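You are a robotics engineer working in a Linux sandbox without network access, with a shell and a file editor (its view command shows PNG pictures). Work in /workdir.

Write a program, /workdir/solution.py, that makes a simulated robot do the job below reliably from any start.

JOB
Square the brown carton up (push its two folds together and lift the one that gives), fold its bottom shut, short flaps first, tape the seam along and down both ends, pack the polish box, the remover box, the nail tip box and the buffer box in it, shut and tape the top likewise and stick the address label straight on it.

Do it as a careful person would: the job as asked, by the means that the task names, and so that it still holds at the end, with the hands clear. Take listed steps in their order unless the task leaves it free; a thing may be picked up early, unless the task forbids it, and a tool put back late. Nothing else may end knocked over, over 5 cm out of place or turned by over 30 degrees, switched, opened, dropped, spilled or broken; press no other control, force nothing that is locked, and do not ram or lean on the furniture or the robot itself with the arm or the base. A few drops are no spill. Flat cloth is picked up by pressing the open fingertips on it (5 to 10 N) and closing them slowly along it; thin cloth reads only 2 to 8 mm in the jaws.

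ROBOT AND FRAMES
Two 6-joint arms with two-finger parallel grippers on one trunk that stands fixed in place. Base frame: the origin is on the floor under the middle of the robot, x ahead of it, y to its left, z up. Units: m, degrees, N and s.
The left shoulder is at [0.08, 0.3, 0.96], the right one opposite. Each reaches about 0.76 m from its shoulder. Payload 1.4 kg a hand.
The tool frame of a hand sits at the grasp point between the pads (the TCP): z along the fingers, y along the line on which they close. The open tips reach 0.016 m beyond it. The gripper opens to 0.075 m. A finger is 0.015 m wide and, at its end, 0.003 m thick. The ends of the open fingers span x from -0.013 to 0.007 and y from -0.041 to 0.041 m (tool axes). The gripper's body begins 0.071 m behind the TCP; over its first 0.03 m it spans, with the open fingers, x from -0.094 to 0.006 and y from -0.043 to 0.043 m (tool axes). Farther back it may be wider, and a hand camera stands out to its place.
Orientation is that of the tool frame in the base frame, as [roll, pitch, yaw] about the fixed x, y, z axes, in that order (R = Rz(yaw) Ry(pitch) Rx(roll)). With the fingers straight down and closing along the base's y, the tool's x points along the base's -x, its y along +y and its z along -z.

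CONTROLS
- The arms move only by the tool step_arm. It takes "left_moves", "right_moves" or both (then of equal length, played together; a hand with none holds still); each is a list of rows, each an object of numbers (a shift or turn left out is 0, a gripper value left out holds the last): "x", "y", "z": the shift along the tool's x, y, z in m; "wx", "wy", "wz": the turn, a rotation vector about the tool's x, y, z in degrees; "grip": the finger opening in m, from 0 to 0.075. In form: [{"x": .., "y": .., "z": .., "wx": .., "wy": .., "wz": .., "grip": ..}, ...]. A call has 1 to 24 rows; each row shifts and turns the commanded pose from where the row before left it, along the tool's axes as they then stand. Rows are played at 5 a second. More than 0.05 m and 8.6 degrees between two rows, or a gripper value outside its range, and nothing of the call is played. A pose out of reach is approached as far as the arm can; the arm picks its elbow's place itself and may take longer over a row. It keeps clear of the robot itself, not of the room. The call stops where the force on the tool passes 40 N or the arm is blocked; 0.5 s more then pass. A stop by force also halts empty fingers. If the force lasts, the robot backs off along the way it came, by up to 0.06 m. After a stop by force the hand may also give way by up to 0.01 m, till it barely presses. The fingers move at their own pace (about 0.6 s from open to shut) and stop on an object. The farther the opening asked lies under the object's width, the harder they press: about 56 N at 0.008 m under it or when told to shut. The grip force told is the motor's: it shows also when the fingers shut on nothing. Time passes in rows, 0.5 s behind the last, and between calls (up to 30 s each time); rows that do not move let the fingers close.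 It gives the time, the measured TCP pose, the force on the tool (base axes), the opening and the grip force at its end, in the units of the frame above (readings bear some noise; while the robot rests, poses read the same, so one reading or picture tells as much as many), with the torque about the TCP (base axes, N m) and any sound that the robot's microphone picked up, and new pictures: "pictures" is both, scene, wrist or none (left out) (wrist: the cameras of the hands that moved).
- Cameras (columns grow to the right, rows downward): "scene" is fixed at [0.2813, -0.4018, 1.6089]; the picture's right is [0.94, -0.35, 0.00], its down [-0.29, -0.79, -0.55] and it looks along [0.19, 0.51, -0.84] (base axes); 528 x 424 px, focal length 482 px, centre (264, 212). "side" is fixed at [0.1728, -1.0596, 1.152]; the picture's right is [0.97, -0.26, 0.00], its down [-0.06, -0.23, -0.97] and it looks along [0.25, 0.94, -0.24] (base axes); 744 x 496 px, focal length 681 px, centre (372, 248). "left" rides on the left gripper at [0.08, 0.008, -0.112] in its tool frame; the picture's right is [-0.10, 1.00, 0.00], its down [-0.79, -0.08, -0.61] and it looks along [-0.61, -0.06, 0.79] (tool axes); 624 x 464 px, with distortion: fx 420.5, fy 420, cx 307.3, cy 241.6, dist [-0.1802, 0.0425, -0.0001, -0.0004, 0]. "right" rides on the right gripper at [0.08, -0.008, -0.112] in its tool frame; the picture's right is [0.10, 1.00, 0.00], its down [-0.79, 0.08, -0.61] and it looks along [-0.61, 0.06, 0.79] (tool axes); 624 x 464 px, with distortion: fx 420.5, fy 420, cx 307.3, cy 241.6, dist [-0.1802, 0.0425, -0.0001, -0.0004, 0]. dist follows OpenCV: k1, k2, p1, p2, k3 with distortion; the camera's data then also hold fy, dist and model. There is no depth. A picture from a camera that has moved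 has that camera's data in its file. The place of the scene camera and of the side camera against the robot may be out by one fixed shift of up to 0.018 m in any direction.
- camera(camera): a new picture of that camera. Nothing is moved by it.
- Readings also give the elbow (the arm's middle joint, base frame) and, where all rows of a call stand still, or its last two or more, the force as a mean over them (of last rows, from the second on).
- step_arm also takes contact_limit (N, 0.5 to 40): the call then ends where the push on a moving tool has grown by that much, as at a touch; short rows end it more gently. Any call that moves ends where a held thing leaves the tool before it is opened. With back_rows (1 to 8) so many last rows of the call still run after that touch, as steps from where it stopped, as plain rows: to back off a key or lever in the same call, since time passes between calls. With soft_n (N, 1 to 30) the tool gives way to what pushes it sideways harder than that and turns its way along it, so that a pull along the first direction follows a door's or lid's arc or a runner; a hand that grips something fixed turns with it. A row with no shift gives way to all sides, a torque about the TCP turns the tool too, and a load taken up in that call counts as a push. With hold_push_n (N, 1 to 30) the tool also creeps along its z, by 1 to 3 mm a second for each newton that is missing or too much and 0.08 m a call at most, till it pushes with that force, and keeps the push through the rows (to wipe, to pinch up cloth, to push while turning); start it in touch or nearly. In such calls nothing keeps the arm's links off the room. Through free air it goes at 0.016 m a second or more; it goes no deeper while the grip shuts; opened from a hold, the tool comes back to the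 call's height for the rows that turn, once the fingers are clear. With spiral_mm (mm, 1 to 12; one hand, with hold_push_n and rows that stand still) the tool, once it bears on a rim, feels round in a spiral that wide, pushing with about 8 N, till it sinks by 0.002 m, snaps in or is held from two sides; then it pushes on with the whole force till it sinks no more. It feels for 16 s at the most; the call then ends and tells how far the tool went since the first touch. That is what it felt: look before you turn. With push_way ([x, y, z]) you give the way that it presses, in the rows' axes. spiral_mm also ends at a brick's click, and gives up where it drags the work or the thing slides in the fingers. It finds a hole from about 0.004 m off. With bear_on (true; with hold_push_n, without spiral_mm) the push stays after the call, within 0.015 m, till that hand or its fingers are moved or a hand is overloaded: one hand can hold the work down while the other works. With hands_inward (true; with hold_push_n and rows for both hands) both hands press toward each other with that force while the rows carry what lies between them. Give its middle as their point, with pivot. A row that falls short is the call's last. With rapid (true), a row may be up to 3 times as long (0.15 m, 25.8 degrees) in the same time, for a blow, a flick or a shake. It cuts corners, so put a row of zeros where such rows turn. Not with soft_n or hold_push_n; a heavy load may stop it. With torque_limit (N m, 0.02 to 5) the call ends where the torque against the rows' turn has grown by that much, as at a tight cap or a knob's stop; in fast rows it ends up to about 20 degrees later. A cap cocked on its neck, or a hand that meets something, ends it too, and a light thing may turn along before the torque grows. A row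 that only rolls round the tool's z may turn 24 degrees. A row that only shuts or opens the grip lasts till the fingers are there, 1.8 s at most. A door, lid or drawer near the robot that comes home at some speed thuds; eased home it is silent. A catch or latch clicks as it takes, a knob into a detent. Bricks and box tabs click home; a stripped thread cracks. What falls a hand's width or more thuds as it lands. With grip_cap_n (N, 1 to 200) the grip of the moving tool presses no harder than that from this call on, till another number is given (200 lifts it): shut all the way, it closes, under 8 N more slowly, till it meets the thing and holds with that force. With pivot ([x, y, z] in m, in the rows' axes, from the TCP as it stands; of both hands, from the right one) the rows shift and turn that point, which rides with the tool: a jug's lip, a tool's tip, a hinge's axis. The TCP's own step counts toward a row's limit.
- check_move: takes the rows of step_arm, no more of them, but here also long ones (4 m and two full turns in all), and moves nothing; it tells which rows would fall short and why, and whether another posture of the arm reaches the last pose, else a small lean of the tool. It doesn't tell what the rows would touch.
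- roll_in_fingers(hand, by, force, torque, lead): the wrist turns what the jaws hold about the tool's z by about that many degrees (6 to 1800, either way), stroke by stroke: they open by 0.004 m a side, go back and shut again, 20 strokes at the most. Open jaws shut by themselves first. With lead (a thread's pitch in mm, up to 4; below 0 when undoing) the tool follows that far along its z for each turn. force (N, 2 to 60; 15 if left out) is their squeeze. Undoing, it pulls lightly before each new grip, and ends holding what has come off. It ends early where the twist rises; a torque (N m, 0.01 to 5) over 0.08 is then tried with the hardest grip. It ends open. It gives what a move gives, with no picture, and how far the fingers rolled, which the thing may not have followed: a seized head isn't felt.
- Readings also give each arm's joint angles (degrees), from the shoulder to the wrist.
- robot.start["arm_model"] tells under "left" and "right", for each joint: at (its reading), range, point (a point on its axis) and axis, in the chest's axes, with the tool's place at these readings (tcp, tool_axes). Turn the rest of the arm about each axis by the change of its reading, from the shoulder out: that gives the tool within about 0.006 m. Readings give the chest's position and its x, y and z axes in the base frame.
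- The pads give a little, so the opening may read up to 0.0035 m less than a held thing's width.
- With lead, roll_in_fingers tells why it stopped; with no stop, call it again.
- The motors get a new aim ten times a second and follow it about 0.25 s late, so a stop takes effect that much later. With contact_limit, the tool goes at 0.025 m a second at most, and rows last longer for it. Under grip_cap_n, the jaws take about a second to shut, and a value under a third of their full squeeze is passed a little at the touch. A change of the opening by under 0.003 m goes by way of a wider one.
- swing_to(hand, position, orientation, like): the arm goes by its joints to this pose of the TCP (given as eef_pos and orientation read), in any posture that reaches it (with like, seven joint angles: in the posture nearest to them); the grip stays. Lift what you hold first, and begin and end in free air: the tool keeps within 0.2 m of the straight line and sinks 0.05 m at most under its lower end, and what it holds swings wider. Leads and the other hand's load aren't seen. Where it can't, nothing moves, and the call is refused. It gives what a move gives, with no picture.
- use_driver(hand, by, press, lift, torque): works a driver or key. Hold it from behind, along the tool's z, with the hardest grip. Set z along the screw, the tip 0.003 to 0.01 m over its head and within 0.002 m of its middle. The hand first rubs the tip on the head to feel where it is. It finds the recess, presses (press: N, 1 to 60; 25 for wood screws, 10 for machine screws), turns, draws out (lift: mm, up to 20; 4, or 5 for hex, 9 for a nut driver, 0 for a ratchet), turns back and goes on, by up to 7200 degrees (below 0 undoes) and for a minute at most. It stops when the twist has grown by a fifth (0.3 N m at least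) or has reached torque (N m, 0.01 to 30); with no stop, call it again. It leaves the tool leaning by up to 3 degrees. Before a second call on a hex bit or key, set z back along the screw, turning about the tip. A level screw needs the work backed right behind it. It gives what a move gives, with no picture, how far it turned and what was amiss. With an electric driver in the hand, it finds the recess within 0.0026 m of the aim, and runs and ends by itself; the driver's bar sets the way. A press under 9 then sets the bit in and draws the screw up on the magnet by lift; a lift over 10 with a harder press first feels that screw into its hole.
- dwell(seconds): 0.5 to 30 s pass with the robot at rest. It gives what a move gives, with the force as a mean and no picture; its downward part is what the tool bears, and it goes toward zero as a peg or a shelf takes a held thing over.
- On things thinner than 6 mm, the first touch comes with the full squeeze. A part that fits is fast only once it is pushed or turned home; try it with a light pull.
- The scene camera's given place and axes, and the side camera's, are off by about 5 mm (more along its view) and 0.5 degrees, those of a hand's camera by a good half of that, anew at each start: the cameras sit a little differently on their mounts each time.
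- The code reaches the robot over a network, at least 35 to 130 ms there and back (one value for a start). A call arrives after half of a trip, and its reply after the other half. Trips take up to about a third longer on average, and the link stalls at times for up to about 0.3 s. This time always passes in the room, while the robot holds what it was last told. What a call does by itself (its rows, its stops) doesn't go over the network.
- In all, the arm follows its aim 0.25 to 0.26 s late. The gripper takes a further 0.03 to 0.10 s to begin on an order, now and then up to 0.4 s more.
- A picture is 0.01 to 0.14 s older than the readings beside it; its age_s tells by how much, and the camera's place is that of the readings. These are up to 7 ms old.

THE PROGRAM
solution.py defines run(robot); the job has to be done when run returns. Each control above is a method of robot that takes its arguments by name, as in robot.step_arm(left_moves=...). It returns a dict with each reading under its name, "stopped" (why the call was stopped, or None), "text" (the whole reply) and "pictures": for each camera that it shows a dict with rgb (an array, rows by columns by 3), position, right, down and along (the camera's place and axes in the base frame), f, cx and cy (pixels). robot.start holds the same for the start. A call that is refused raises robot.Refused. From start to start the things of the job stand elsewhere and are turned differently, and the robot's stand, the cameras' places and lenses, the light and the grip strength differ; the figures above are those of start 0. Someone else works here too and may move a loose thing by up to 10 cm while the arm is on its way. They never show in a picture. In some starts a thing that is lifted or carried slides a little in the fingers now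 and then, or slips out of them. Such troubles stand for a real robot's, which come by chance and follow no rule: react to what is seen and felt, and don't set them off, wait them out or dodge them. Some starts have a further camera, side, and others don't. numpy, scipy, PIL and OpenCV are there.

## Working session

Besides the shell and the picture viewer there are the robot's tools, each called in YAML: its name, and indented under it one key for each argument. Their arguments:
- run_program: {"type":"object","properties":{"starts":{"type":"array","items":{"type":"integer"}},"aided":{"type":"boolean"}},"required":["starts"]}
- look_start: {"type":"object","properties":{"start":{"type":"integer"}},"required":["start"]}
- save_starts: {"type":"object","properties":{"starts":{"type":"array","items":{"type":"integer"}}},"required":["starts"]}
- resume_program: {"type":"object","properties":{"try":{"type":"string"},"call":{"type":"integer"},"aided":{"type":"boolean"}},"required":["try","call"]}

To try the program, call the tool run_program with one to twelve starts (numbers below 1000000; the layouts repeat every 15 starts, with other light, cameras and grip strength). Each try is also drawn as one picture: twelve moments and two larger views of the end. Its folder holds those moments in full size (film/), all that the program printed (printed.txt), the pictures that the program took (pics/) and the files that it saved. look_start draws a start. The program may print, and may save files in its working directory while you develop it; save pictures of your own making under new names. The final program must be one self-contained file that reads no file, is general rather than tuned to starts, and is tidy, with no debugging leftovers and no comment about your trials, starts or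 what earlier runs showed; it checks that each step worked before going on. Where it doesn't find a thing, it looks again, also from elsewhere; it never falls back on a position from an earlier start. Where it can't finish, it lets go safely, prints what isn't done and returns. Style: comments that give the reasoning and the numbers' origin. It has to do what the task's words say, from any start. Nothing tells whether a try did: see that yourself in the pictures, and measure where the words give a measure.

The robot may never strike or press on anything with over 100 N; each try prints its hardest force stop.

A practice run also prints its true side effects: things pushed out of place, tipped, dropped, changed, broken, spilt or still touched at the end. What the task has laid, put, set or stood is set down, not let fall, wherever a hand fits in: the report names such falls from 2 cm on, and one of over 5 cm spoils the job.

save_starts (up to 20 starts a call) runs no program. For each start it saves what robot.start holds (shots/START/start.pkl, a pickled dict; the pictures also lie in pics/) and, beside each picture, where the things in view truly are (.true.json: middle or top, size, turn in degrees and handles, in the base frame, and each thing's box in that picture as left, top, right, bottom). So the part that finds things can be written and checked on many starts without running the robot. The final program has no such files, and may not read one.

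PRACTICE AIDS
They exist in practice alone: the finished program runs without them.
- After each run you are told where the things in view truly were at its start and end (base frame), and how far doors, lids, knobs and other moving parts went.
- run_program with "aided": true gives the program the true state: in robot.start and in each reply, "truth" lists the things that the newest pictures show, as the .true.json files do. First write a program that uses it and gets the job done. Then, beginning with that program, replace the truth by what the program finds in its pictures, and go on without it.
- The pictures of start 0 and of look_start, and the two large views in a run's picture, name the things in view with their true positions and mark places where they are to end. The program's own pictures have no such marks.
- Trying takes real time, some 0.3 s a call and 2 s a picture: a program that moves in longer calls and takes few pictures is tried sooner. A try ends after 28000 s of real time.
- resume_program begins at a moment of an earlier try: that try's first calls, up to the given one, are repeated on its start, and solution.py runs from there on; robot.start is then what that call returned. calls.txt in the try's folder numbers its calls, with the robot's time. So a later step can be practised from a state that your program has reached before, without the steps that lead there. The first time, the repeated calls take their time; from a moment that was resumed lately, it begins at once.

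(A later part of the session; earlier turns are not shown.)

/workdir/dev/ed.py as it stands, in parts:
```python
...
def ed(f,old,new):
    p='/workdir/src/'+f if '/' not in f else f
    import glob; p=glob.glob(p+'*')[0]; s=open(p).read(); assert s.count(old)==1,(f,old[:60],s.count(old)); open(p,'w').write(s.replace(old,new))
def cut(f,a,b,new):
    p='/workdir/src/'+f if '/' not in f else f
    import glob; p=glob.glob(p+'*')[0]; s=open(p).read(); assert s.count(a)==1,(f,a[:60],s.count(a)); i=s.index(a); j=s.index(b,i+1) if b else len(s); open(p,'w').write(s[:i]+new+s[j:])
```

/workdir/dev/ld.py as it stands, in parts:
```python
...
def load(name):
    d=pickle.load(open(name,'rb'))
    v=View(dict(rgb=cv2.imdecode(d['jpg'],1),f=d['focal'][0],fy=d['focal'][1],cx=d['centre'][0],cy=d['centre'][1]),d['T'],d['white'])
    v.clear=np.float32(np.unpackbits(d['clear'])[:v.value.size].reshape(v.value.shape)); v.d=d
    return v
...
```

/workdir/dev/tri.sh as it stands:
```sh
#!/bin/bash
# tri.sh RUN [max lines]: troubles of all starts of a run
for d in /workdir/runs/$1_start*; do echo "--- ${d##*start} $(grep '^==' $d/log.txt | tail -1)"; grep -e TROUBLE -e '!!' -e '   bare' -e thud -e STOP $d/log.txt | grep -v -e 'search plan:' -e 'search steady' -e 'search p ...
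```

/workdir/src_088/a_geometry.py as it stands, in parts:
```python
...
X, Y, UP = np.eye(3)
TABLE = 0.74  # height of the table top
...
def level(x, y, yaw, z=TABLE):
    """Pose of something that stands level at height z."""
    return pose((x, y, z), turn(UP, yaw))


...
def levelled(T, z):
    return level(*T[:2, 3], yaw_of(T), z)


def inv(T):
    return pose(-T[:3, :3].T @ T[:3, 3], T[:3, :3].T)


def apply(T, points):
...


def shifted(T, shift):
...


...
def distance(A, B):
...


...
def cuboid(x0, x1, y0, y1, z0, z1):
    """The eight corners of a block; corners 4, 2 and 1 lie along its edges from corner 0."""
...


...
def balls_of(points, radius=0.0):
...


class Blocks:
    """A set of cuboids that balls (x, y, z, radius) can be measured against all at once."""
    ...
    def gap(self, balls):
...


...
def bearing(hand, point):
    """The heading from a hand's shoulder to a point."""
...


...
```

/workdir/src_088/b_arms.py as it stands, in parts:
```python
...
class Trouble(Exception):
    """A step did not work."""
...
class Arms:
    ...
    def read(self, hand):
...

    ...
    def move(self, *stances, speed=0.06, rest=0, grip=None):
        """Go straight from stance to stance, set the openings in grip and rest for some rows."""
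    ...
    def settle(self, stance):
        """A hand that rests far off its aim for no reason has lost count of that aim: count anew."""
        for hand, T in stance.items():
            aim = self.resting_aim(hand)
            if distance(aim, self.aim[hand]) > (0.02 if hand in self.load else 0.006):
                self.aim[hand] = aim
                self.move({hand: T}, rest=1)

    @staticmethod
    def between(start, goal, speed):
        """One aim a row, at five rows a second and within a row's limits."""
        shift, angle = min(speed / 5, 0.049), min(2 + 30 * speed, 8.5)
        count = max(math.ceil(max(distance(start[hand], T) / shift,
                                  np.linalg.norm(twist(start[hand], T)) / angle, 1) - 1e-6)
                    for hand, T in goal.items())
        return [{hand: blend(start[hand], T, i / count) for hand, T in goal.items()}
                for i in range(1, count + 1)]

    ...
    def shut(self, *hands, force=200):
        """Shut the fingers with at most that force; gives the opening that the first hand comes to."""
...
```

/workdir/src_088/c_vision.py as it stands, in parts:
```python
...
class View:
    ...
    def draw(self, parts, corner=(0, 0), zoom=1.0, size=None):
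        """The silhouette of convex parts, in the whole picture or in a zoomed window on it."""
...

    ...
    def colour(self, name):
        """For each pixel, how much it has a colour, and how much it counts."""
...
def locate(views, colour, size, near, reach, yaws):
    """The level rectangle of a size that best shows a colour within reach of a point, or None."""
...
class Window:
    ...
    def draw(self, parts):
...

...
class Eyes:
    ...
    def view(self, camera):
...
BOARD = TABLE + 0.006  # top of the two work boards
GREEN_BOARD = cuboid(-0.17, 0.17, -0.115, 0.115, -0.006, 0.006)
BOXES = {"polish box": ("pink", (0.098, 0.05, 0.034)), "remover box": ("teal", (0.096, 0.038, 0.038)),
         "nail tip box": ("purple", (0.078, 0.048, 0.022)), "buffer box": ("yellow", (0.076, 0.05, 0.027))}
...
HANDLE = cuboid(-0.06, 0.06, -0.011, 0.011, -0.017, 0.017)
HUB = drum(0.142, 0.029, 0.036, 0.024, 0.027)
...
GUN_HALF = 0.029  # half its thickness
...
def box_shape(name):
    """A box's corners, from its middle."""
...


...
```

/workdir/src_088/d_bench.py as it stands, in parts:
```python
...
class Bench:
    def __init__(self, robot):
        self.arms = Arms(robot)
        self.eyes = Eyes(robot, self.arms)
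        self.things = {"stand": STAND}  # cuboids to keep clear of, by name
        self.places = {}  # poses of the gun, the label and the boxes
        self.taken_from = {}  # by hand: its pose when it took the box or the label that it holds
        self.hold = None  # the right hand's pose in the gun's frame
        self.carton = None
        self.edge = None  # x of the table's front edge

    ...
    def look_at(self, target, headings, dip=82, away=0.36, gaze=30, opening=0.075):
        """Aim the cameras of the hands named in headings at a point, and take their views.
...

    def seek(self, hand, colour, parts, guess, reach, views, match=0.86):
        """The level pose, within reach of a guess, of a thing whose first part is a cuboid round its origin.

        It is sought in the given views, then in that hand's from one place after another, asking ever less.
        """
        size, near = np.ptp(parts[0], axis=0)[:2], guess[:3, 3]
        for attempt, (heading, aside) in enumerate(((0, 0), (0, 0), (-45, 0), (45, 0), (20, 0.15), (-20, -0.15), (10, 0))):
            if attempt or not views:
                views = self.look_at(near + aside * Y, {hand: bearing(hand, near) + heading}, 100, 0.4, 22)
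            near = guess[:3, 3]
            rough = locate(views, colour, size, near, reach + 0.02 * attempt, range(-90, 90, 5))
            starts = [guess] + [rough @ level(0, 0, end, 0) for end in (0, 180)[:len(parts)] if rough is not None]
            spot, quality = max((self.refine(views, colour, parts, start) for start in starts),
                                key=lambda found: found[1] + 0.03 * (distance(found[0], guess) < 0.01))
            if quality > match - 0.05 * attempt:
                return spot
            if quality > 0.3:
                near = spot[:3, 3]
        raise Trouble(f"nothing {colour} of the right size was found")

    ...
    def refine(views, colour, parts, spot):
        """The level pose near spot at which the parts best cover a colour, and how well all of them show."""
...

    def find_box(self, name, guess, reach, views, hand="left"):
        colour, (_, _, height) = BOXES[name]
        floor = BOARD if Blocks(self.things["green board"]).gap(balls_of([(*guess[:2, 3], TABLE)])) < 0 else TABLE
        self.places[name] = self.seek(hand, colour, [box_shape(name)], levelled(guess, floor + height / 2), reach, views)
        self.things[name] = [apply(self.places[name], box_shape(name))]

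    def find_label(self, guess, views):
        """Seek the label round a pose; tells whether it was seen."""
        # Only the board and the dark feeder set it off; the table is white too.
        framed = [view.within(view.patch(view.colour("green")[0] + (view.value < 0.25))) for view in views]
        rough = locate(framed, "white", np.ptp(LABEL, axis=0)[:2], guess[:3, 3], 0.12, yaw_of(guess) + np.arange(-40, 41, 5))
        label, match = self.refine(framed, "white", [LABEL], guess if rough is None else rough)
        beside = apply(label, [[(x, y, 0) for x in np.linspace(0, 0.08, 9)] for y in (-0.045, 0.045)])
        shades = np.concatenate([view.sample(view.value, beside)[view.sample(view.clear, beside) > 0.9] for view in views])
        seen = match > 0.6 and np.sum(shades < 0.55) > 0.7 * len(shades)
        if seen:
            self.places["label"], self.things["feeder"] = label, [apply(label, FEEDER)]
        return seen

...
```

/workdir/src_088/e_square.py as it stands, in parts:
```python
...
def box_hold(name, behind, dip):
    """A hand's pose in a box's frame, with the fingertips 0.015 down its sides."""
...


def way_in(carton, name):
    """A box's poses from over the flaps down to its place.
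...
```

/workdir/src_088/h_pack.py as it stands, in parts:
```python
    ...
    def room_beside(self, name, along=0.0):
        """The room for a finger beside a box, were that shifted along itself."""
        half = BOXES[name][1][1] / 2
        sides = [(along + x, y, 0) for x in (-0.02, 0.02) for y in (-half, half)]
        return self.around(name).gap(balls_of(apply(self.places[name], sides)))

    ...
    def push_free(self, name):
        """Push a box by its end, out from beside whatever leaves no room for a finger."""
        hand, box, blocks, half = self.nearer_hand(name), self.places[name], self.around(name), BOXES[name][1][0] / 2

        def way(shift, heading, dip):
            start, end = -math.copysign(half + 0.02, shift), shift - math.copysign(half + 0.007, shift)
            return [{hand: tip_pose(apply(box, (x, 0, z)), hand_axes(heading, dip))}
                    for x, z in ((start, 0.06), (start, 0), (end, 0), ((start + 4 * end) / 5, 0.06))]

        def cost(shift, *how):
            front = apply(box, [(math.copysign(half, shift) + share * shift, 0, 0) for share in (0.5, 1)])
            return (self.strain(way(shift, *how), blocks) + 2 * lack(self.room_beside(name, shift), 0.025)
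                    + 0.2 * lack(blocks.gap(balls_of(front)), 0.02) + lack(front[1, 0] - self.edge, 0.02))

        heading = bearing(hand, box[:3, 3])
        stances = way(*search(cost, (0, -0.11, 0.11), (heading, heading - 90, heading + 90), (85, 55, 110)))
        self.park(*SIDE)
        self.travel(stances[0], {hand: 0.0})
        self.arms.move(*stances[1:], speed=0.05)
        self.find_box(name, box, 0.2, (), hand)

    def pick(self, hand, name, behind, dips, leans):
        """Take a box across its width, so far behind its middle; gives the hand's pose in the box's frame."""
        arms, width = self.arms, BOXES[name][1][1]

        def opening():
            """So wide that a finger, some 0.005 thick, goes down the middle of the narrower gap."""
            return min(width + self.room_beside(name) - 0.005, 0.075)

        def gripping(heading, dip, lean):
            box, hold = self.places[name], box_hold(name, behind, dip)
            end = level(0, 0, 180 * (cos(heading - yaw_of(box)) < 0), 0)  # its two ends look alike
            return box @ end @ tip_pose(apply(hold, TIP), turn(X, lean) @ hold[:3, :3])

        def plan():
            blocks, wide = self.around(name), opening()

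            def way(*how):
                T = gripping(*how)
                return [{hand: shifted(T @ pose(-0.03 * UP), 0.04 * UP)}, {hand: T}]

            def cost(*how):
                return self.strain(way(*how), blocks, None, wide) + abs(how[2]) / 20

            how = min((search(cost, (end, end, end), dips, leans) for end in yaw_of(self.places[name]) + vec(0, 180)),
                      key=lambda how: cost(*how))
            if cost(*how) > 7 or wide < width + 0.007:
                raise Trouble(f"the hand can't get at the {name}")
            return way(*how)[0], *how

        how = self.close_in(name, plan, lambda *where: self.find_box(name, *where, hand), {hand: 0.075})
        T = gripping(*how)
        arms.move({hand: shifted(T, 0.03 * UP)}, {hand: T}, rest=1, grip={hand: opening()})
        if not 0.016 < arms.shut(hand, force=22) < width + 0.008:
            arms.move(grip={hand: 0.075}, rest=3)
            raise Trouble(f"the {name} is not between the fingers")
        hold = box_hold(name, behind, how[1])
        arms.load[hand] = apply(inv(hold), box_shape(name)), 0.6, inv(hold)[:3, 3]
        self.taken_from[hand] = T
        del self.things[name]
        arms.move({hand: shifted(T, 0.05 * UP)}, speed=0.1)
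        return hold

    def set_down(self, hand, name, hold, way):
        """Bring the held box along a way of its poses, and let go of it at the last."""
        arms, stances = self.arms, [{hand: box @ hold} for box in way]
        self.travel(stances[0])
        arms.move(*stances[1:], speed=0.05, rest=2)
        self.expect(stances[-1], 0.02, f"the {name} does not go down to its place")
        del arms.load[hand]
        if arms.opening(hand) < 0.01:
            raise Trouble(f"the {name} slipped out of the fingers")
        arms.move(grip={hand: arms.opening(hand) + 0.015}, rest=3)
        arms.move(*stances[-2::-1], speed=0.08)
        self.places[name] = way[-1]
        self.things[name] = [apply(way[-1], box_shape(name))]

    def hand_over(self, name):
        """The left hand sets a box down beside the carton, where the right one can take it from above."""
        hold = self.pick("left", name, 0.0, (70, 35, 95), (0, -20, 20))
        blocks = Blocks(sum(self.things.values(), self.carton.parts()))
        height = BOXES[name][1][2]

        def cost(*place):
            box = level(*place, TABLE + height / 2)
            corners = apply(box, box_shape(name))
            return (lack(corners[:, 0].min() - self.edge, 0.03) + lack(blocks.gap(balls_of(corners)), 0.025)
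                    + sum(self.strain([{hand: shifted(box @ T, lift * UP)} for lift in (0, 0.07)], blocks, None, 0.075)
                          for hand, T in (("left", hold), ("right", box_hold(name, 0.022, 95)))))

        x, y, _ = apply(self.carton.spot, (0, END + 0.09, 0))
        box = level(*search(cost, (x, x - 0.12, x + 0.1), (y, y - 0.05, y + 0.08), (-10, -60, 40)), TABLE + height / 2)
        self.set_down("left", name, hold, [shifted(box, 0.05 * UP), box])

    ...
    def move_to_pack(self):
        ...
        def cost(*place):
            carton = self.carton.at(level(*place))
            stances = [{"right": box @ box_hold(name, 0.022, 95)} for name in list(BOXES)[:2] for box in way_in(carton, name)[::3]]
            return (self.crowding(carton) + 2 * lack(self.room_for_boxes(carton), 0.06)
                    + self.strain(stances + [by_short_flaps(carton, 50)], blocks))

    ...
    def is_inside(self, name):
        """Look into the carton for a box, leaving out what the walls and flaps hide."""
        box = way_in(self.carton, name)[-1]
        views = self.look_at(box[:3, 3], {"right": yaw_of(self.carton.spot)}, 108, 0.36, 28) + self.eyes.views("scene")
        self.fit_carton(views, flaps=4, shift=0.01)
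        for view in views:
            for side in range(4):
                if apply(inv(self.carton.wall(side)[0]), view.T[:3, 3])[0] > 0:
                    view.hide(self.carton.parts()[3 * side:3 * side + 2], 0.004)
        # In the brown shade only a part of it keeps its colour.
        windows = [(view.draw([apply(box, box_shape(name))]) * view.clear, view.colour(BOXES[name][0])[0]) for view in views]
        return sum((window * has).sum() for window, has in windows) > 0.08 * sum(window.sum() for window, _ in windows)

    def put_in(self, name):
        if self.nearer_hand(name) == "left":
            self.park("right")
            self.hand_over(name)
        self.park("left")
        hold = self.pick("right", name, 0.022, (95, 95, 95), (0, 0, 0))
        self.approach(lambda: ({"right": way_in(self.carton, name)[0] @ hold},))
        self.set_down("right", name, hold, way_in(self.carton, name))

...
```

View /workdir/v/a.png

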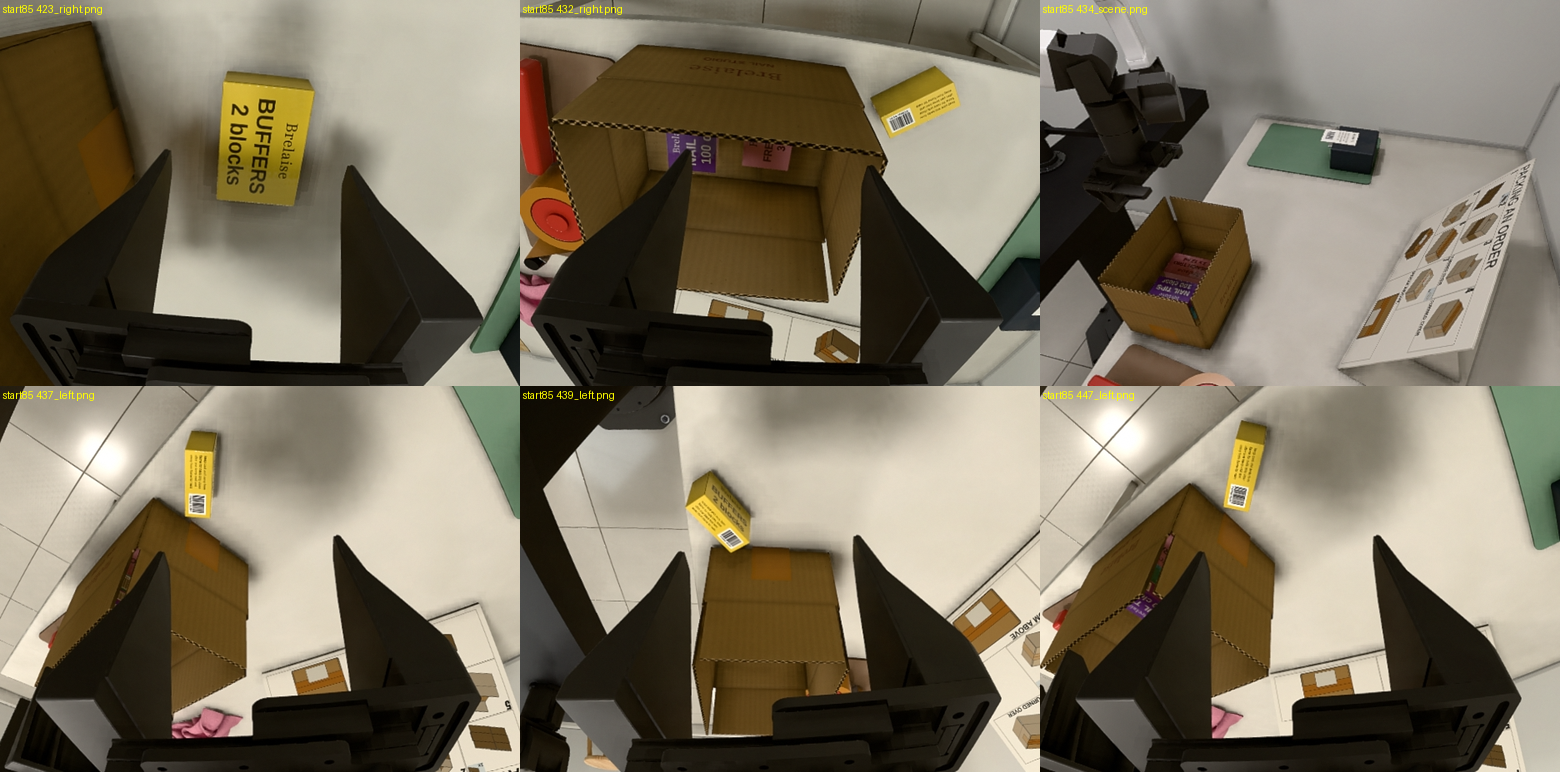

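```bash
cd /workdir && grep -h "pick:2081" runs/088_start*/log.txt | sed -E 's/.* e\[([^]]*)\] F\[([^]]*)\].*/\1 \2/' | awk '{print $3, $6}' | sort -n | uniq -c; grep -n "BOXES\|box_shape\|box_hold\|way_in\|\.seek(" src/*.py | grep -v "^src/h_pack"; sed -n 167,260p src/e_square.py
```

```text
      3 -3 0
      1 -3 1
      1 -2 -1
      1 -2 0
      3 -2 1
      1 -2 2
      3 -1 0
      3 -1 1
      2 0 -1
     11 0 0
      6 0 1
     25 1 0
     13 1 1
      1 1 2
      6 2 0
      2 2 1
      2 2 2
      4 3 0
      4 3 1
      1 3 2
      2 4 0
      2 4 1
      2 5 1
      1 5 8
      1 6 0
      1 6 1
      1 13 22
src/c_vision.py:86:            has = self.clear * sum(self.tint(each) for each in (name, *(box[0] for box in BOXES.values())))
src/c_vision.py:241:BOXES = {"polish box": ("pink", (0.098, 0.05, 0.034)), "remover box": ("teal", (0.096, 0.038, 0.038)),
src/c_vision.py:266:def box_shape(name):
src/c_vision.py:268:    return cuboid(-0.5, 0.5, -0.5, 0.5, -0.5, 0.5) * BOXES[name][1]
src/d_bench.py:353:        board, views = self.seek("left", "green", [GREEN_BOARD], guess, 0.3, views[:1], 0.2), []
src/d_bench.py:356:            board = self.seek("left", "green", [GREEN_BOARD], board, 0.2, views, 0.66)
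src/d_bench.py:361:            for name in BOXES:
src/d_bench.py:363:            if np.median([apply(inv(board), self.places[name][:3, 3])[0] for name in BOXES]) > 0:
src/d_bench.py:370:        colour, (_, _, height) = BOXES[name]
src/d_bench.py:372:        self.places[name] = self.seek(hand, colour, [box_shape(name)], levelled(guess, floor + height / 2), reach, views)
src/d_bench.py:373:        self.things[name] = [apply(self.places[name], box_shape(name))]
src/d_bench.py:390:        gun = self.places["gun"] = self.seek("right", "red", [HANDLE, HUB], levelled(guess, BOARD + GUN_HALF), reach, views)
src/e_square.py:148:def box_hold(name, behind, dip):
src/e_square.py:150:    return tip_pose((-behind, 0, BOXES[name][1][2] / 2 - 0.015), hand_axes(0, dip))
src/e_square.py:153:def way_in(carton, name):
src/e_square.py:159:    heights, index = [size[2] for _, size in BOXES.values()], list(BOXES).index(name)
class Job(Bench):

    def approach(self, plan, grip=None):
        """Travel to the stance that plan() gives first; plan anew if the carton was moved meanwhile."""
        for _ in range(4):
            stance, *chosen = plan()
            self.travel(stance, grip)
            before = self.carton
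            match = self.fit_carton(self.eyes.views("scene", *(hand for hand in stance if hand not in self.arms.load)))
            close, self.carton = self.carton, before  # it was seen better from farther off
            if match > 0.7 and distance(before.spot, close.spot) < 0.007:
                return chosen
            self.see_carton()
            for hand in SIDE.keys() - stance.keys():
                self.park(hand)
            if distance(before.spot, self.carton.spot) < 0.004:
                self.travel(stance, grip)
                return chosen
        raise Trouble("the carton does not keep still")

    # ----- squaring up

    def square_up(self):
        """Push the folds together while the right one, which gives, is lifted; then set the creases."""
        arms = self.arms
        for attempt, higher in enumerate((0, 0.0015, -0.001, 0.003, 0, -0.002, 0.001, -0.003, 0.002)):
            try:
                for _ in range(3):
                    if not self.make_room():
                        break
                self.open_folds(higher, min(6 + 1.5 * attempt, 9))
            except Trouble:
                arms.move({hand: shifted(arms.at(hand), 0.005 * s * Y + 0.05 * UP) for hand, s in SIDE.items()})
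            self.see_carton(corner=30)
            if self.carton.corner > 150:  # its creases stop at 135; flat either way, it has the same outline
                self.carton = Carton(*self.carton.values[:3], 2, lying=True)
            if self.carton.corner > 55:
                return
        raise Trouble("the carton does not stay open")

    def lowest_wall(self):
        corner = self.carton.corner if self.carton.corner > 5 else 2.0  # flat, its layers gape by 2 degrees
        return self.carton.spot @ pose((0, WIDTH / 2 * cos(corner), 0)), corner

    def opened_spot(self):
        """Where to slide the carton as it rises: there it can be bent on, and then be turned over."""
        blocks, (x, y, yaw) = self.blocks(), self.work_spot()

        def cost(*place):
            wall = level(*place)
            return self.crowding(lying(wall, 135)) + self.crowding(lying(wall, 70)) + self.strain(
                [on_folds(wall, 95, (0, 14, 14, 70, 70)), clamping(lying(wall, 90), wall, 0, (-50, 36, 36, 1))], blocks)

        return level(*search(cost, (x + 0.02, x - 0.08, x + 0.08), (y - 0.05, y - 0.18, y + 0.03), (yaw, yaw - 15, yaw + 15)))

    def plan_opening(self, freedom):
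        """Where within so many m to begin opening the carton, where to end, how to hold it, and the cost."""
        (start, _), blocks, end = self.lowest_wall(), self.blocks(), self.opened_spot()
        crowded = self.crowding(lying(start, 2))

        def cost(x, y, yaw, *how):
            wall = start @ level(x, y, yaw, 0)
            stances = [on_folds(wall, 2, how, out=0.008), on_folds(end, 95, how)]
            return (self.strain(stances, blocks) + lack(min(apply(T, APEX)[0] for T in stances[0].values()) - self.edge, 0.03)
                    + max(0.0, self.crowding(lying(wall, 2)) - crowded))

        best = search(cost, *[(0, -k * freedom, k * freedom) for k in (1, 0.5, 200)],
                      (0, -0.03, 0.03), (14, 11, 15), (14, 11, 15), (84, 58, 88), (84, 58, 88))
        return start @ level(*best[:3], 0), end, best[3:], cost(*best)

    def make_room(self):
        """Where things are in the way of opening it, slide the flat carton aside between upright fingers.

        Tells whether it did.
        """
        goal, _, _, cost = self.plan_opening(0.1)
        if self.carton.corner > 5 or self.plan_opening(0.0)[-1] < cost + 0.5:
            return False

        def plan():
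            start, blocks = self.lowest_wall()[0], self.blocks("gun board", "green board")
            how = search(lambda *how: self.strain([on_folds(wall, 2, how, out=0.007) for wall in (start, goal)], blocks),
                         (0, -0.035, 0.035), (0, -14, 5), (0, -14, 5), (84, 55, 88), (84, 55, 88))
            return on_folds(start, 2, how, out=0.008, up=(0.09, 0.09)), start, how

        start, how = self.approach(plan, both(0.0))
        low = (-0.002, -0.005)
        self.arms.move(on_folds(start, 2, how, out=0.008, up=(0.015, 0.01)), speed=0.1)
        self.arms.move(on_folds(start, 2, how, out=0.008, up=low), on_folds(start, 2, how, 4, up=low),
                       on_folds(goal, 2, how, 4, up=low), on_folds(goal, 2, how, out=0.006),
                       on_folds(goal, 2, how, out=0.006, up=(0.03, 0.03)), speed=0.04)
        self.carton = lying(goal, 2)
        self.see_carton()
        return True
```

```bash
cd /workdir && dev/tri.sh 088 2>&1 | cut -c1-200 | head -90
```

```text
--- 77 == clear_hands (call 571)
--- 78 == clear_hands (call 587)
 search plan_tipping:1523 0.263 -0.0123 -0.399 -34.9 37.6 38 1 cost 3.22 !! 11.5s
 search plan_labelling:2217 0.366 -0.223 53.1 81.3 46.5 100 43.3 cost 1.87 !! 6.7s
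 search choose:843 80 50 cost 3.81 !! 0.4s
#564 t1236 press_label:2337 R[.345 -.3 .85 ] e[10 9 -7] F[0 -1 0] w6 STOP 8 (right hand): the held thing left the tool
--- 79 == clear_hands (call 638)
TROUBLE plan:2076 the hand can't get at the nail tip box
--- 80 == clear_hands (call 597)
--- 81 == clear_hands (call 607)
#276 t559 follow:869 R[.37 -.018 .943] e[23 182 -7] F[2 1 1] w23 STOP 7 (right hand): the held thing left the tool
TROUBLE follow:869 7 (right hand): the held thing left the tool
--- 83 == clear_hands (call 645)
 search choose:843 0 -1.54 25.6 cost 1.56 !! 3.3s
#349 t710 follow:869 R[.348 .014 1.007] e[20 243 66] F[2 2 2] w28 heard: thud
TROUBLE follow:869 9 (right hand): the held thing left the tool
 search plan_labelling:2217 0.31 -0.152 36.2 80.5 50.2 79.1 69.5 cost 1.57 !! 5.3s
 search choose:843 80 50 cost 2.91 !! 0.4s
--- 84 == clear_hands (call 647)
TROUBLE pick:2084 the polish box is not between the fingers
--- 85 == pack (call 266)
#140 t290 take_gun:1776 R[.416 -.43 .864] e[-84 12 -92] F[0 0 0] w9 STOP 13 (right hand): the held thing left the tool
TROUBLE take_gun:1776 13 (right hand): the held thing left the tool
TROUBLE pick:2084 the buffer box is not between the fingers
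TROUBLE seek:1106 nothing yellow of the right size was found
--- 86 == clear_hands (call 572)
 search plan_tipping:1523 0.374 -0.127 -12.8 -46.2 15 38 0.117 cost 4.05 !! 9.7s
 search choose:843 97.4 35 cost 1.62 !! 0.5s
--- 87 == clear_hands (call 573)
 search plan_tipping:1523 0.352 -0.0608 -4.74 -48 29.9 38 0.3 cost 2.60 !! 12.8s
 search plan_labelling:2217 0.474 -0.266 -51.6 74.2 49.7 29.8 70.3 cost 4.09 !! 5.6s
--- 88 == clear_hands (call 618)
 search plan_tipping:1523 0.387 -0.119 -7.8 -63.4 32.9 38 0.225 cost 1.81 !! 11.7s
TROUBLE pick:2084 the polish box is not between the fingers
 search plan_labelling:2217 0.48 -0.16 -64.5 79.1 50.3 25 70.3 cost 2.08 !! 6.5s
--- 89 == clear_hands (call 565)
```

```bash
cd /workdir && for s in 84 88; do grep -B5 -A12 "TROUBLE pick:2084" runs/088_start$s/log.txt | cut -c1-170 | grep -v search; echo; done; grep -n -A28 "def close_in\|def expect" src/*.py | cut -d- -f3- | head -90; grep -n -A32 "def lower_loads" src/*.py | cut -d- -f3-
```

```text
   fit87 seek:1100<find_box:1141 pink m1.00 0.396 -0.021 -9.2 0.0s true ([0.401, -0.021, 0.757], -10.0)
#278 t543 follow:869<travel:858 R[.376 -.022 .83 ] e[-1 -2 1] F[-1 0 1] w75 
#279 t545 pick:2081<put_in:2160 R[.375 -.018 .762] e[0 -1 3] F[0 -1 2] w75 | C[.393 -.223 .79 ] y-2 p-90 r-0 w88 bB90 fB90 lB90 bT1 fT0 lT1 
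#280 t551 pick:2082<put_in:2160 R[.375 -.019 .761] e[0 -1 2] F[0 1 0] w0 
#281 t553 pick:2083<put_in:2160 R[.375 -.018 .761] e[0 -1 2] F[0 1 0] w75 
TROUBLE pick:2084<put_in:2160 the polish box is not between the fingers
#282 t554 back_off:908<pack:2173 L[.374 .363 1.105] e[1 3 -1] F[0 0 0] w74 R[.375 -.019 .762] e[0 -1 1] F[1 1 0] w75 
#283 t556 back_off:912<pack:2173 L[.345 .358 1.18 ] e[1 1 -1] F[0 0 -2] w74 R[.378 -.02 .846] e[-1 0 -1] F[-1 0 -2] w75 | C[.393 -.223 .79 ] y-2 p-90 r-0 w88 bB90 fB90 lB
#284 t561 follow:869<travel:858 R[.306 -.183 .954] e[-1 0 2] F[-1 1 -1] w75 | C[.393 -.222 .79 ] y-2 p-90 r0 w88 bB90 lB90 bT1 fT0 lT1 rT-1 
   fit88 fit_carton:966<is_inside:2146 card m0.99 0.390 -0.225 -1.7 10.6 6.0 1.9 0.2 0.3s true C[ 0.393 -0.222  0.79 ] y-2 p-90 r0 w88 bB90 lB90 bT1 fT0 lT1 rT-1
   fit89 seek:1100<find_box:1141 pink m0.00 0.404 -0.004 -26.5 0.1s true ([0.445, -0.055, 0.757], -11.0)
#289 t565 follow:869<travel:858 L[.325 .049 .982] e[-2 0 1] F[-1 1 -1] w74 
   fit90 seek:1100<find_box:1141 pink m1.00 0.444 -0.053 -10.9 0.0s true ([0.445, -0.055, 0.757], -11.0)
   fit91 seek:1100<find_box:1141 pink m1.00 0.444 -0.053 -11.3 0.0s true ([0.445, -0.055, 0.757], -11.0)
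   fit92 seek:1100<find_box:1141 teal m0.54 0.442 0.187 -116.2 0.0s true ([0.469, 0.162, 0.765], 28.0)
   fit93 seek:1100<find_box:1141 teal m0.57 0.436 0.176 66.7 0.0s true ([0.469, 0.162, 0.765], 28.0)
#293 t568 follow:869<travel:858 L[.346 .208 .994] e[-1 0 2] F[1 -1 1] w74 

   fit83 seek:1100<find_box:1141 pink m1.00 0.373 -0.050 -10.1 0.0s true ([0.376, -0.05, 0.757], -10.0)
#273 t559 follow:869<travel:858 R[.357 -.046 .83 ] e[-2 0 1] F[0 0 1] w75 
#274 t561 pick:2081<put_in:2160 R[.353 -.044 .76 ] e[1 2 1] F[-1 -1 0] w75 
#275 t566 pick:2082<put_in:2160 R[.353 -.044 .759] e[1 2 0] F[0 0 1] w0 
#276 t568 pick:2083<put_in:2160 R[.352 -.044 .758] e[0 2 -1] F[2 0 0] w75 
TROUBLE pick:2084<put_in:2160 the polish box is not between the fingers
#277 t569 back_off:908<pack:2173 L[.349 .346 1.114] e[0 -2 2] F[-1 0 -1] w75 R[.353 -.042 .759] e[1 2 0] F[-1 -1 0] w75 
#278 t571 back_off:912<pack:2173 L[.319 .336 1.188] e[0 -4 -2] F[-1 -1 -4] w75 R[.357 -.042 .841] e[-1 1 -2] F[0 0 -1] w75 
#279 t575 follow:869<travel:858 R[.289 -.206 .951] e[0 1 -2] F[2 0 0] w75 | C[.372 -.248 .79 ] y-2 p-90 r0 w87 bB90 lB90 bT1 fT0 lT1 rT-1 
   fit84 fit_carton:966<is_inside:2146 card m0.98 0.370 -0.249 -2.6 3.3 4.4 1.4 2.1 0.4s true C[ 0.372 -0.248  0.79 ] y-2 p-90 r0 w87 bB90 lB90 bT1 fT0 lT1 rT-1
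   fit85 seek:1100<find_box:1141 pink m0.00 0.427 -0.040 37.3 0.1s true ([0.457, -0.066, 0.757], -10.0)
#284 t579 follow:869<travel:858 L[.298 .019 .978] e[0 -1 -4] F[0 -1 1] w75 | C[.372 -.248 .79 ] y-2 p-90 r0 w87 bB90 fB90 lB90 bT1 fT0 lT1 rT-1 
   fit86 seek:1100<find_box:1141 pink m1.00 0.455 -0.065 -10.3 0.0s true ([0.457, -0.066, 0.757], -10.0)
   fit87 seek:1100<find_box:1141 pink m1.00 0.455 -0.066 -10.3 0.0s true ([0.457, -0.066, 0.757], -10.0)
   fit88 seek:1100<find_box:1141 teal m0.68 0.399 0.239 -103.5 0.0s true ([0.405, 0.223, 0.765], -88.0)
   fit89 seek:1100<find_box:1141 teal m0.69 0.399 0.239 76.0 0.0s true ([0.405, 0.223, 0.765], -88.0)
#288 t583 follow:869<travel:858 L[.316 .249 .988] e[0 -2 -2] F[0 -1 -1] w75 

src/f_close.py:76:    def expect(self, stance, within, otherwise):
        if any(distance(T, self.arms.at(hand)) > within for hand, T in stance.items()):
            raise Trouble(otherwise)

    def fold_long_flaps(self):
        """The left hand leans the far flap over the short ones, the right hand the near one; then each is laid flat.

        They are pinched to be bent, as a push would shove the light carton. The left hand ends astride the seam.
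        """
        arms, sides, openings = self.arms, LONG_FLAP, {"left": 0.052, "right": 0.0}

        def pinching(*how):
            return by_long_flap(self.carton, *how)

        def pressing(hand, angle, heading, dip, force=0.0, off=0.0):
            """The left hand is open and presses with its far finger, so that the other comes onto the near flap."""
            flap = self.carton.flap(sides[hand], angle)
            T = tip_pose(apply(flap, (CARD + 0.001 + off, 0.055, 0.056)),
                         self.carton.rim[:3, :3] @ hand_axes(heading, dip), APEX + openings[hand] / 2 * Y)
            return {hand: pushing(hand, T, -force * flap[:3, 0], APEX)}

        def note(hand, angle):
            self.carton = self.carton.with_flaps(*np.where(np.arange(4) == sides[hand], angle, self.carton.upper))

        def bend(hand, angle):
            start = self.carton.upper[sides[hand]]
            arms.move(*[pinching(hand, a, dips[hand]) for a in np.linspace(start, angle, 6)], rest=2)
            note(hand, angle)


src/g_tape.py:4:    def close_in(self, name, plan, find, grip):
        """Travel to the stance that plan() gives first, until the thing is seen from there where expected."""
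        for _ in range(5):
            stance, *chosen = plan()
            self.travel(stance, grip)
            before = self.places[name]
            find(before, 0.16, self.eyes.views(*stance))
            if distance(before, self.places[name]) < 0.015:
                self.travel(stance, grip)  # it may have taken a look from elsewhere
                return chosen
        raise Trouble(f"the {name} does not keep still")

    def plan_swing(self, gun, hold):
        """The right hand's way as it lifts the handle round the nose, and turns itself, till it has that hold."""
        blocks, last = self.blocks("gun", "gun board"), HANG - atan(hold[2, 2], hold[0, 2])

        def swinging(tilt, dip):
            T = gun @ pose(NOSE + turn(Y, tilt) @ (hold[:3, 3] - NOSE), hand_axes(0, dip))
            return {"right": pushing("right", T, GUN_WEIGHT * (0.3 + 0.25 * cos(tilt)) * UP)}

        def way(first, count=4):
            return [swinging(*both) for both in np.linspace((0, first), (HANG, last), count)]

        return way(*search(lambda dip: self.strain(way(dip), blocks, Blocks(self.carton.parts()), 0.03), (65, 45, 95)), 16)

    def take_gun(self):
        """The gun lies on its side and the wrist can't turn it upright: it has to swivel between the fingers.

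        So the handle is lifted round the nose in a light grip, while the hand comes level.
src/z_run.py:11:    def lower_loads(self):
        """Set a held box or label down where it was taken from."""
        for hand in list(self.arms.load):
            T = self.taken_from[hand]
            self.travel({hand: shifted(T, 0.05 * UP)})
            self.arms.move({hand: T}, rest=2)
            del self.arms.load[hand]
            self.arms.move(grip={hand: min(self.arms.opening(hand) + 0.015, 0.075)}, rest=3)
            self.arms.move({hand: T @ pose(-0.05 * UP)})


def run(robot):
    job = Job(robot)
    steps = [("find the things", job.survey),
             ("square the carton up", job.square_up),
             ("turn it bottom up", job.stand_bottom_up),
             ("fold the bottom shut", job.shut_flaps),
             ("tape the bottom", job.tape_seam),
             ("turn it upright", job.stand_upright),
             ("pack the four boxes", job.pack),
             ("fold the top shut", job.shut_flaps),
             ("tape the top", job.tape_seam),
             ("stick the label on", job.stick_label)]
    try:
        try:
            while steps:
                steps[0][1]()
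                del steps[0]
        except (Trouble, robot.Refused) as trouble:
            print(f"Stopped, as {trouble}. Not done: {', '.join(what for what, _ in steps)}.")
            job.back_off()
        job.clear_hands()
    except (Trouble, robot.Refused) as trouble:
```

```bash
cd /workdir && cat > /tmp/e.py <<'EOF'
exec(open('dev/ed.py').read())
ed('c_','''def box_shape(name):
    """A box's corners, from its middle."""
    return cuboid(-0.5, 0.5, -0.5, 0.5, -0.5, 0.5) * BOXES[name][1]
''','''def box_shape(size):
    """A box's corners, from its middle."""
    return cuboid(-0.5, 0.5, -0.5, 0.5, -0.5, 0.5) * size
''')
ed('e_','''def box_hold(name, behind, dip):''','''def box_hold(size, behind, dip):''')
ed('e_','''BOXES[name][1][2] / 2 - 0.015''','''size[2] / 2 - 0.015''')
ed('e_','''def way_in(carton, name):''','''def way_in(carton, sizes, name):''')
ed('e_','''[size[2] for _, size in BOXES.values()], list(BOXES).index(name)''','''[size[2] for size in sizes.values()], list(sizes).index(name)''')
ed('d_','''        self.taken_from = {}''','''        self.sizes = {name: size for name, (_, size) in BOXES.items()}  # of the boxes, as they lie
        self.taken_from = {}''')
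cut('d_','    def seek(self','    @staticmethod\n    def refine','''    def seek(self, hand, colour, forms, reach, views, match=0.86):
        """A thing's level pose, within reach of a guess, and which of its forms it has.

        A form is a guessed pose and a list of parts, the first of them a cuboid round the origin.
        It is sought in the given views, then in that hand's from one place after another, asking ever less.
        """
        near = forms[0][0][:3, 3]
        for attempt, (heading, aside) in enumerate(((0, 0), (0, 0), (-45, 0), (45, 0), (20, 0.15), (-20, -0.15), (10, 0))):
            if attempt or not views:
                views = self.look_at(near + aside * Y, {hand: bearing(hand, near) + heading}, 100, 0.4, 22)
            found = []
            for index, (guess, parts) in enumerate(forms):
                rough = locate(views, colour, np.ptp(parts[0], axis=0)[:2], guess[:3, 3], reach + 0.02 * attempt, range(-90, 90, 5))
                for start in [guess] + [rough @ level(0, 0, end, 0) for end in (0, 180)[:len(parts)] if rough is not None]:
                    spot, quality = self.refine(views, colour, parts, start)
                    # In doubt it is as it was: in the guessed place, and in the first form.
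                    found.append((quality + 0.03 * (distance(spot, guess) < 0.01) - 0.12 * index, quality, spot, index))
            _, quality, spot, index = max(found, key=lambda each: each[0])
            if quality > match - 0.05 * attempt:
                return spot, index
            near = (spot if quality > 0.3 else forms[0][0])[:3, 3]
        raise Trouble(f"nothing {colour} of the right size was found")

''')
ed('d_','''board, views = self.seek("left", "green", [GREEN_BOARD], guess, 0.3, views[:1], 0.2), []''',
 '''board, views = self.seek("left", "green", [(guess, [GREEN_BOARD])], 0.3, views[:1], 0.2)[0], []''')
ed('d_','''board = self.seek("left", "green", [GREEN_BOARD], board, 0.2, views, 0.66)''','''board = self.seek("left", "green", [(board, [GREEN_BOARD])], 0.2, views, 0.66)[0]''')
cut('d_','    def find_box(self','    def find_label','''    def find_box(self, name, guess, reach, views, hand="left"):
        """As it lay before, or tipped over onto the next of its long sides."""
        length, width, height = self.sizes[name]
        sizes = (length, width, height), (length, height, width)
        floor = BOARD if Blocks(self.things["green board"]).gap(balls_of([(*guess[:2, 3], TABLE)])) < 0 else TABLE
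        forms = [(levelled(guess, floor + size[2] / 2), [box_shape(size)]) for size in sizes]
        self.places[name], index = self.seek(hand, BOXES[name][0], forms, reach, views)
        self.sizes[name] = sizes[index]
        self.things[name] = [apply(self.places[name], box_shape(sizes[index]))]

''')
ed('d_','''        gun = self.places["gun"] = self.seek("right", "red", [HANDLE, HUB], levelled(guess, BOARD + GUN_HALF), reach, views)
''','''        form = levelled(guess, BOARD + GUN_HALF), [HANDLE, HUB]
        gun = self.places["gun"] = self.seek("right", "red", [form], reach, views)[0]
''')
ed('h_','half = BOXES[name][1][1] / 2','half = self.sizes[name][1] / 2')
ed('h_','BOXES[name][1][0] / 2','self.sizes[name][0] / 2')
ed('h_','''        arms, width = self.arms, BOXES[name][1][1]
''','''        arms = self.arms
''')
ed('h_','min(width + self.room_beside(name)','min(self.sizes[name][1] + self.room_beside(name)')
ed('h_','box_hold(name, behind, dip)','box_hold(self.sizes[name], behind, dip)')
ed('h_','wide < width + 0.007','wide < self.sizes[name][1] + 0.007')
cut('h_','        T = gripping(*how)\n        arms.move({hand: shifted(T, 0.03','        self.taken_from[hand] = T','''        T, size, wide = gripping(*how), self.sizes[name], opening()
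        arms.move({hand: shifted(T, 0.03 * UP)}, {hand: T}, rest=1, grip={hand: wide})
        # If it was moved meanwhile, a finger may stand on it, and would flip it over in shutting.
        box, match = self.refine(self.eyes.views(hand), BOXES[name][0], [box_shape(size)], self.places[name])
        if match < 0.5 or distance(box, self.places[name]) > 0.014 or not 0.016 < arms.shut(hand, force=22) < size[1] + 0.008:
            arms.move(grip={hand: wide}, rest=3)
            arms.move({hand: shifted(T, 0.03 * UP)})
            raise Trouble(f"the {name} is not between the fingers")
        hold = box_hold(size, behind, how[1])
        arms.load[hand] = apply(inv(hold), box_shape(size)), 0.6, inv(hold)[:3, 3]
''')
ed('h_','[apply(way[-1], box_shape(name))]','[apply(way[-1], box_shape(self.sizes[name]))]')
ed('h_','''        height = BOXES[name][1][2]

        def cost(*place):
            box = level(*place, TABLE + height / 2)
            corners = apply(box, box_shape(name))''','''        size = self.sizes[name]

        def cost(*place):
            box = level(*place, TABLE + size[2] / 2)
            corners = apply(box, box_shape(size))''')
ed('h_','("right", box_hold(name, 0.022, 95))','("right", box_hold(size, 0.022, 95))')
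ed('h_','(-10, -60, 40)), TABLE + height / 2)','(-10, -60, 40)), TABLE + size[2] / 2)')
ed('h_','''            stances = [{"right": box @ box_hold(name, 0.022, 95)} for name in list(BOXES)[:2] for box in way_in(carton, name)[::3]]
''','''            stances = [{"right": box @ box_hold(self.sizes[name], 0.022, 95)}
                       for name in list(BOXES)[:2] for box in way_in(carton, self.sizes, name)[::3]]
''')
ed('h_','box = way_in(self.carton, name)[-1]','box = way_in(self.carton, self.sizes, name)[-1]')
ed('h_','''        windows = [(view.draw([apply(box, box_shape(name))]) * view.clear, view.colour(BOXES[name][0])[0]) for view in views]
''','''        corners = apply(box, box_shape(self.sizes[name]))
        windows = [(view.draw([corners]) * view.clear, view.colour(BOXES[name][0])[0]) for view in views]
''')
ed('h_','''way_in(self.carton, name)[0] @ hold},))
        self.set_down("right", name, hold, way_in(self.carton, name))''','''way_in(self.carton, self.sizes, name)[0] @ hold},))
        self.set_down("right", name, hold, way_in(self.carton, self.sizes, name))''')
EOF
python3 /tmp/e.py && grep -n "BOXES\[name\]\[1\]\|box_shape(name\|box_hold(name" src/*.py dev/*.py dev/*.sh; sed -n '/# In the brown/,+3p' src/h_pack.py; cat dev/build.py; cat runs/088_start85/state_pack.txt | cut -c1-200 | head -5; ls runs/088_start85/state*; sed -n '425,436p' runs/088_start85/calls.txt | cut -c1-150
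```

```text
dev/st.py:43:        job.places[name]=board@level(x,y,90,.006+BOXES[name][1][2]/2); job.things[name]=[apply(job.places[name],box_shape(name))]
dev/x20.py:19:            z=(BOARD if abs(tz-BOARD-BOXES[name][1][2]/2)<abs(tz-TABLE-BOXES[name][1][2]/2) or tz>BOARD+BOXES[name][1][2]*.75 and abs(tz-BOARD-BOXES[name][1][2])<.003 else TABLE)+BOXES[name][1][2]/2
dev/x20.py:23:            try: spot=b.seek('left',c,[box_shape(name)],guess,.16,vs); q=[r[1] for r in b.q if r[0] is spot][0]
dev/x22.py:17:        def find_box(s,name,guess,reach,views): s.places[name]=s.seek('left',BOXES[name][0],[box_shape(name)],levelled(guess,.76),reach,views,.5)
        # In the brown shade only a part of it keeps its colour.
        corners = apply(box, box_shape(self.sizes[name]))
        windows = [(view.draw([corners]) * view.clear, view.colour(BOXES[name][0])[0]) for view in views]
        return sum((window * has).sum() for window, has in windows) > 0.08 * sum(window.sum() for window, _ in windows)
#!/usr/bin/env python3
"""build.py 'step;step' [state file] [snap=name:cam,..] [extra=file]  |  build.py final"""
import sys,glob,py_compile
src="".join(open(f).read() for f in sorted(glob.glob('/workdir/src/*.py')))
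if sys.argv[1]=='final': src=''.join(l for l in src.splitlines(True) if not l.rstrip().endswith('# DEV'))
else:
    state,snap,extra=None,[],''
    for a in sys.argv[2:]:
        if a.startswith('snap='): snap=[tuple(x.split(':')) for x in a[5:].split(',')]
        elif a.startswith('extra='): extra=open(a[6:]).read()
        else: n,state=open(a).read().split('\n'); print('resume at call',n)
    src+=open('/workdir/dev/hook.py').read()+extra+"\nSTEPS=%r\nSNAP=%r\nSTATE=%r\n"%(sys.argv[1].split(';'),snap,state)
open('/workdir/solution.py','w').write(src); py_compile.compile('/workdir/solution.py',doraise=True)
import os; os.system("python3 /workdir/dev/lint.py")
runs/088_start85/state_shut_flaps.txt
runs/088_start85/state_square_up.txt
runs/088_start85/state_stand_bottom_up.txt
runs/088_start85/state_stand_upright.txt
runs/088_start85/state_survey.txt
runs/088_start85/state_tape_seam.txtcat: runs/088_start85/state_pack.txt: No such file or directory
```

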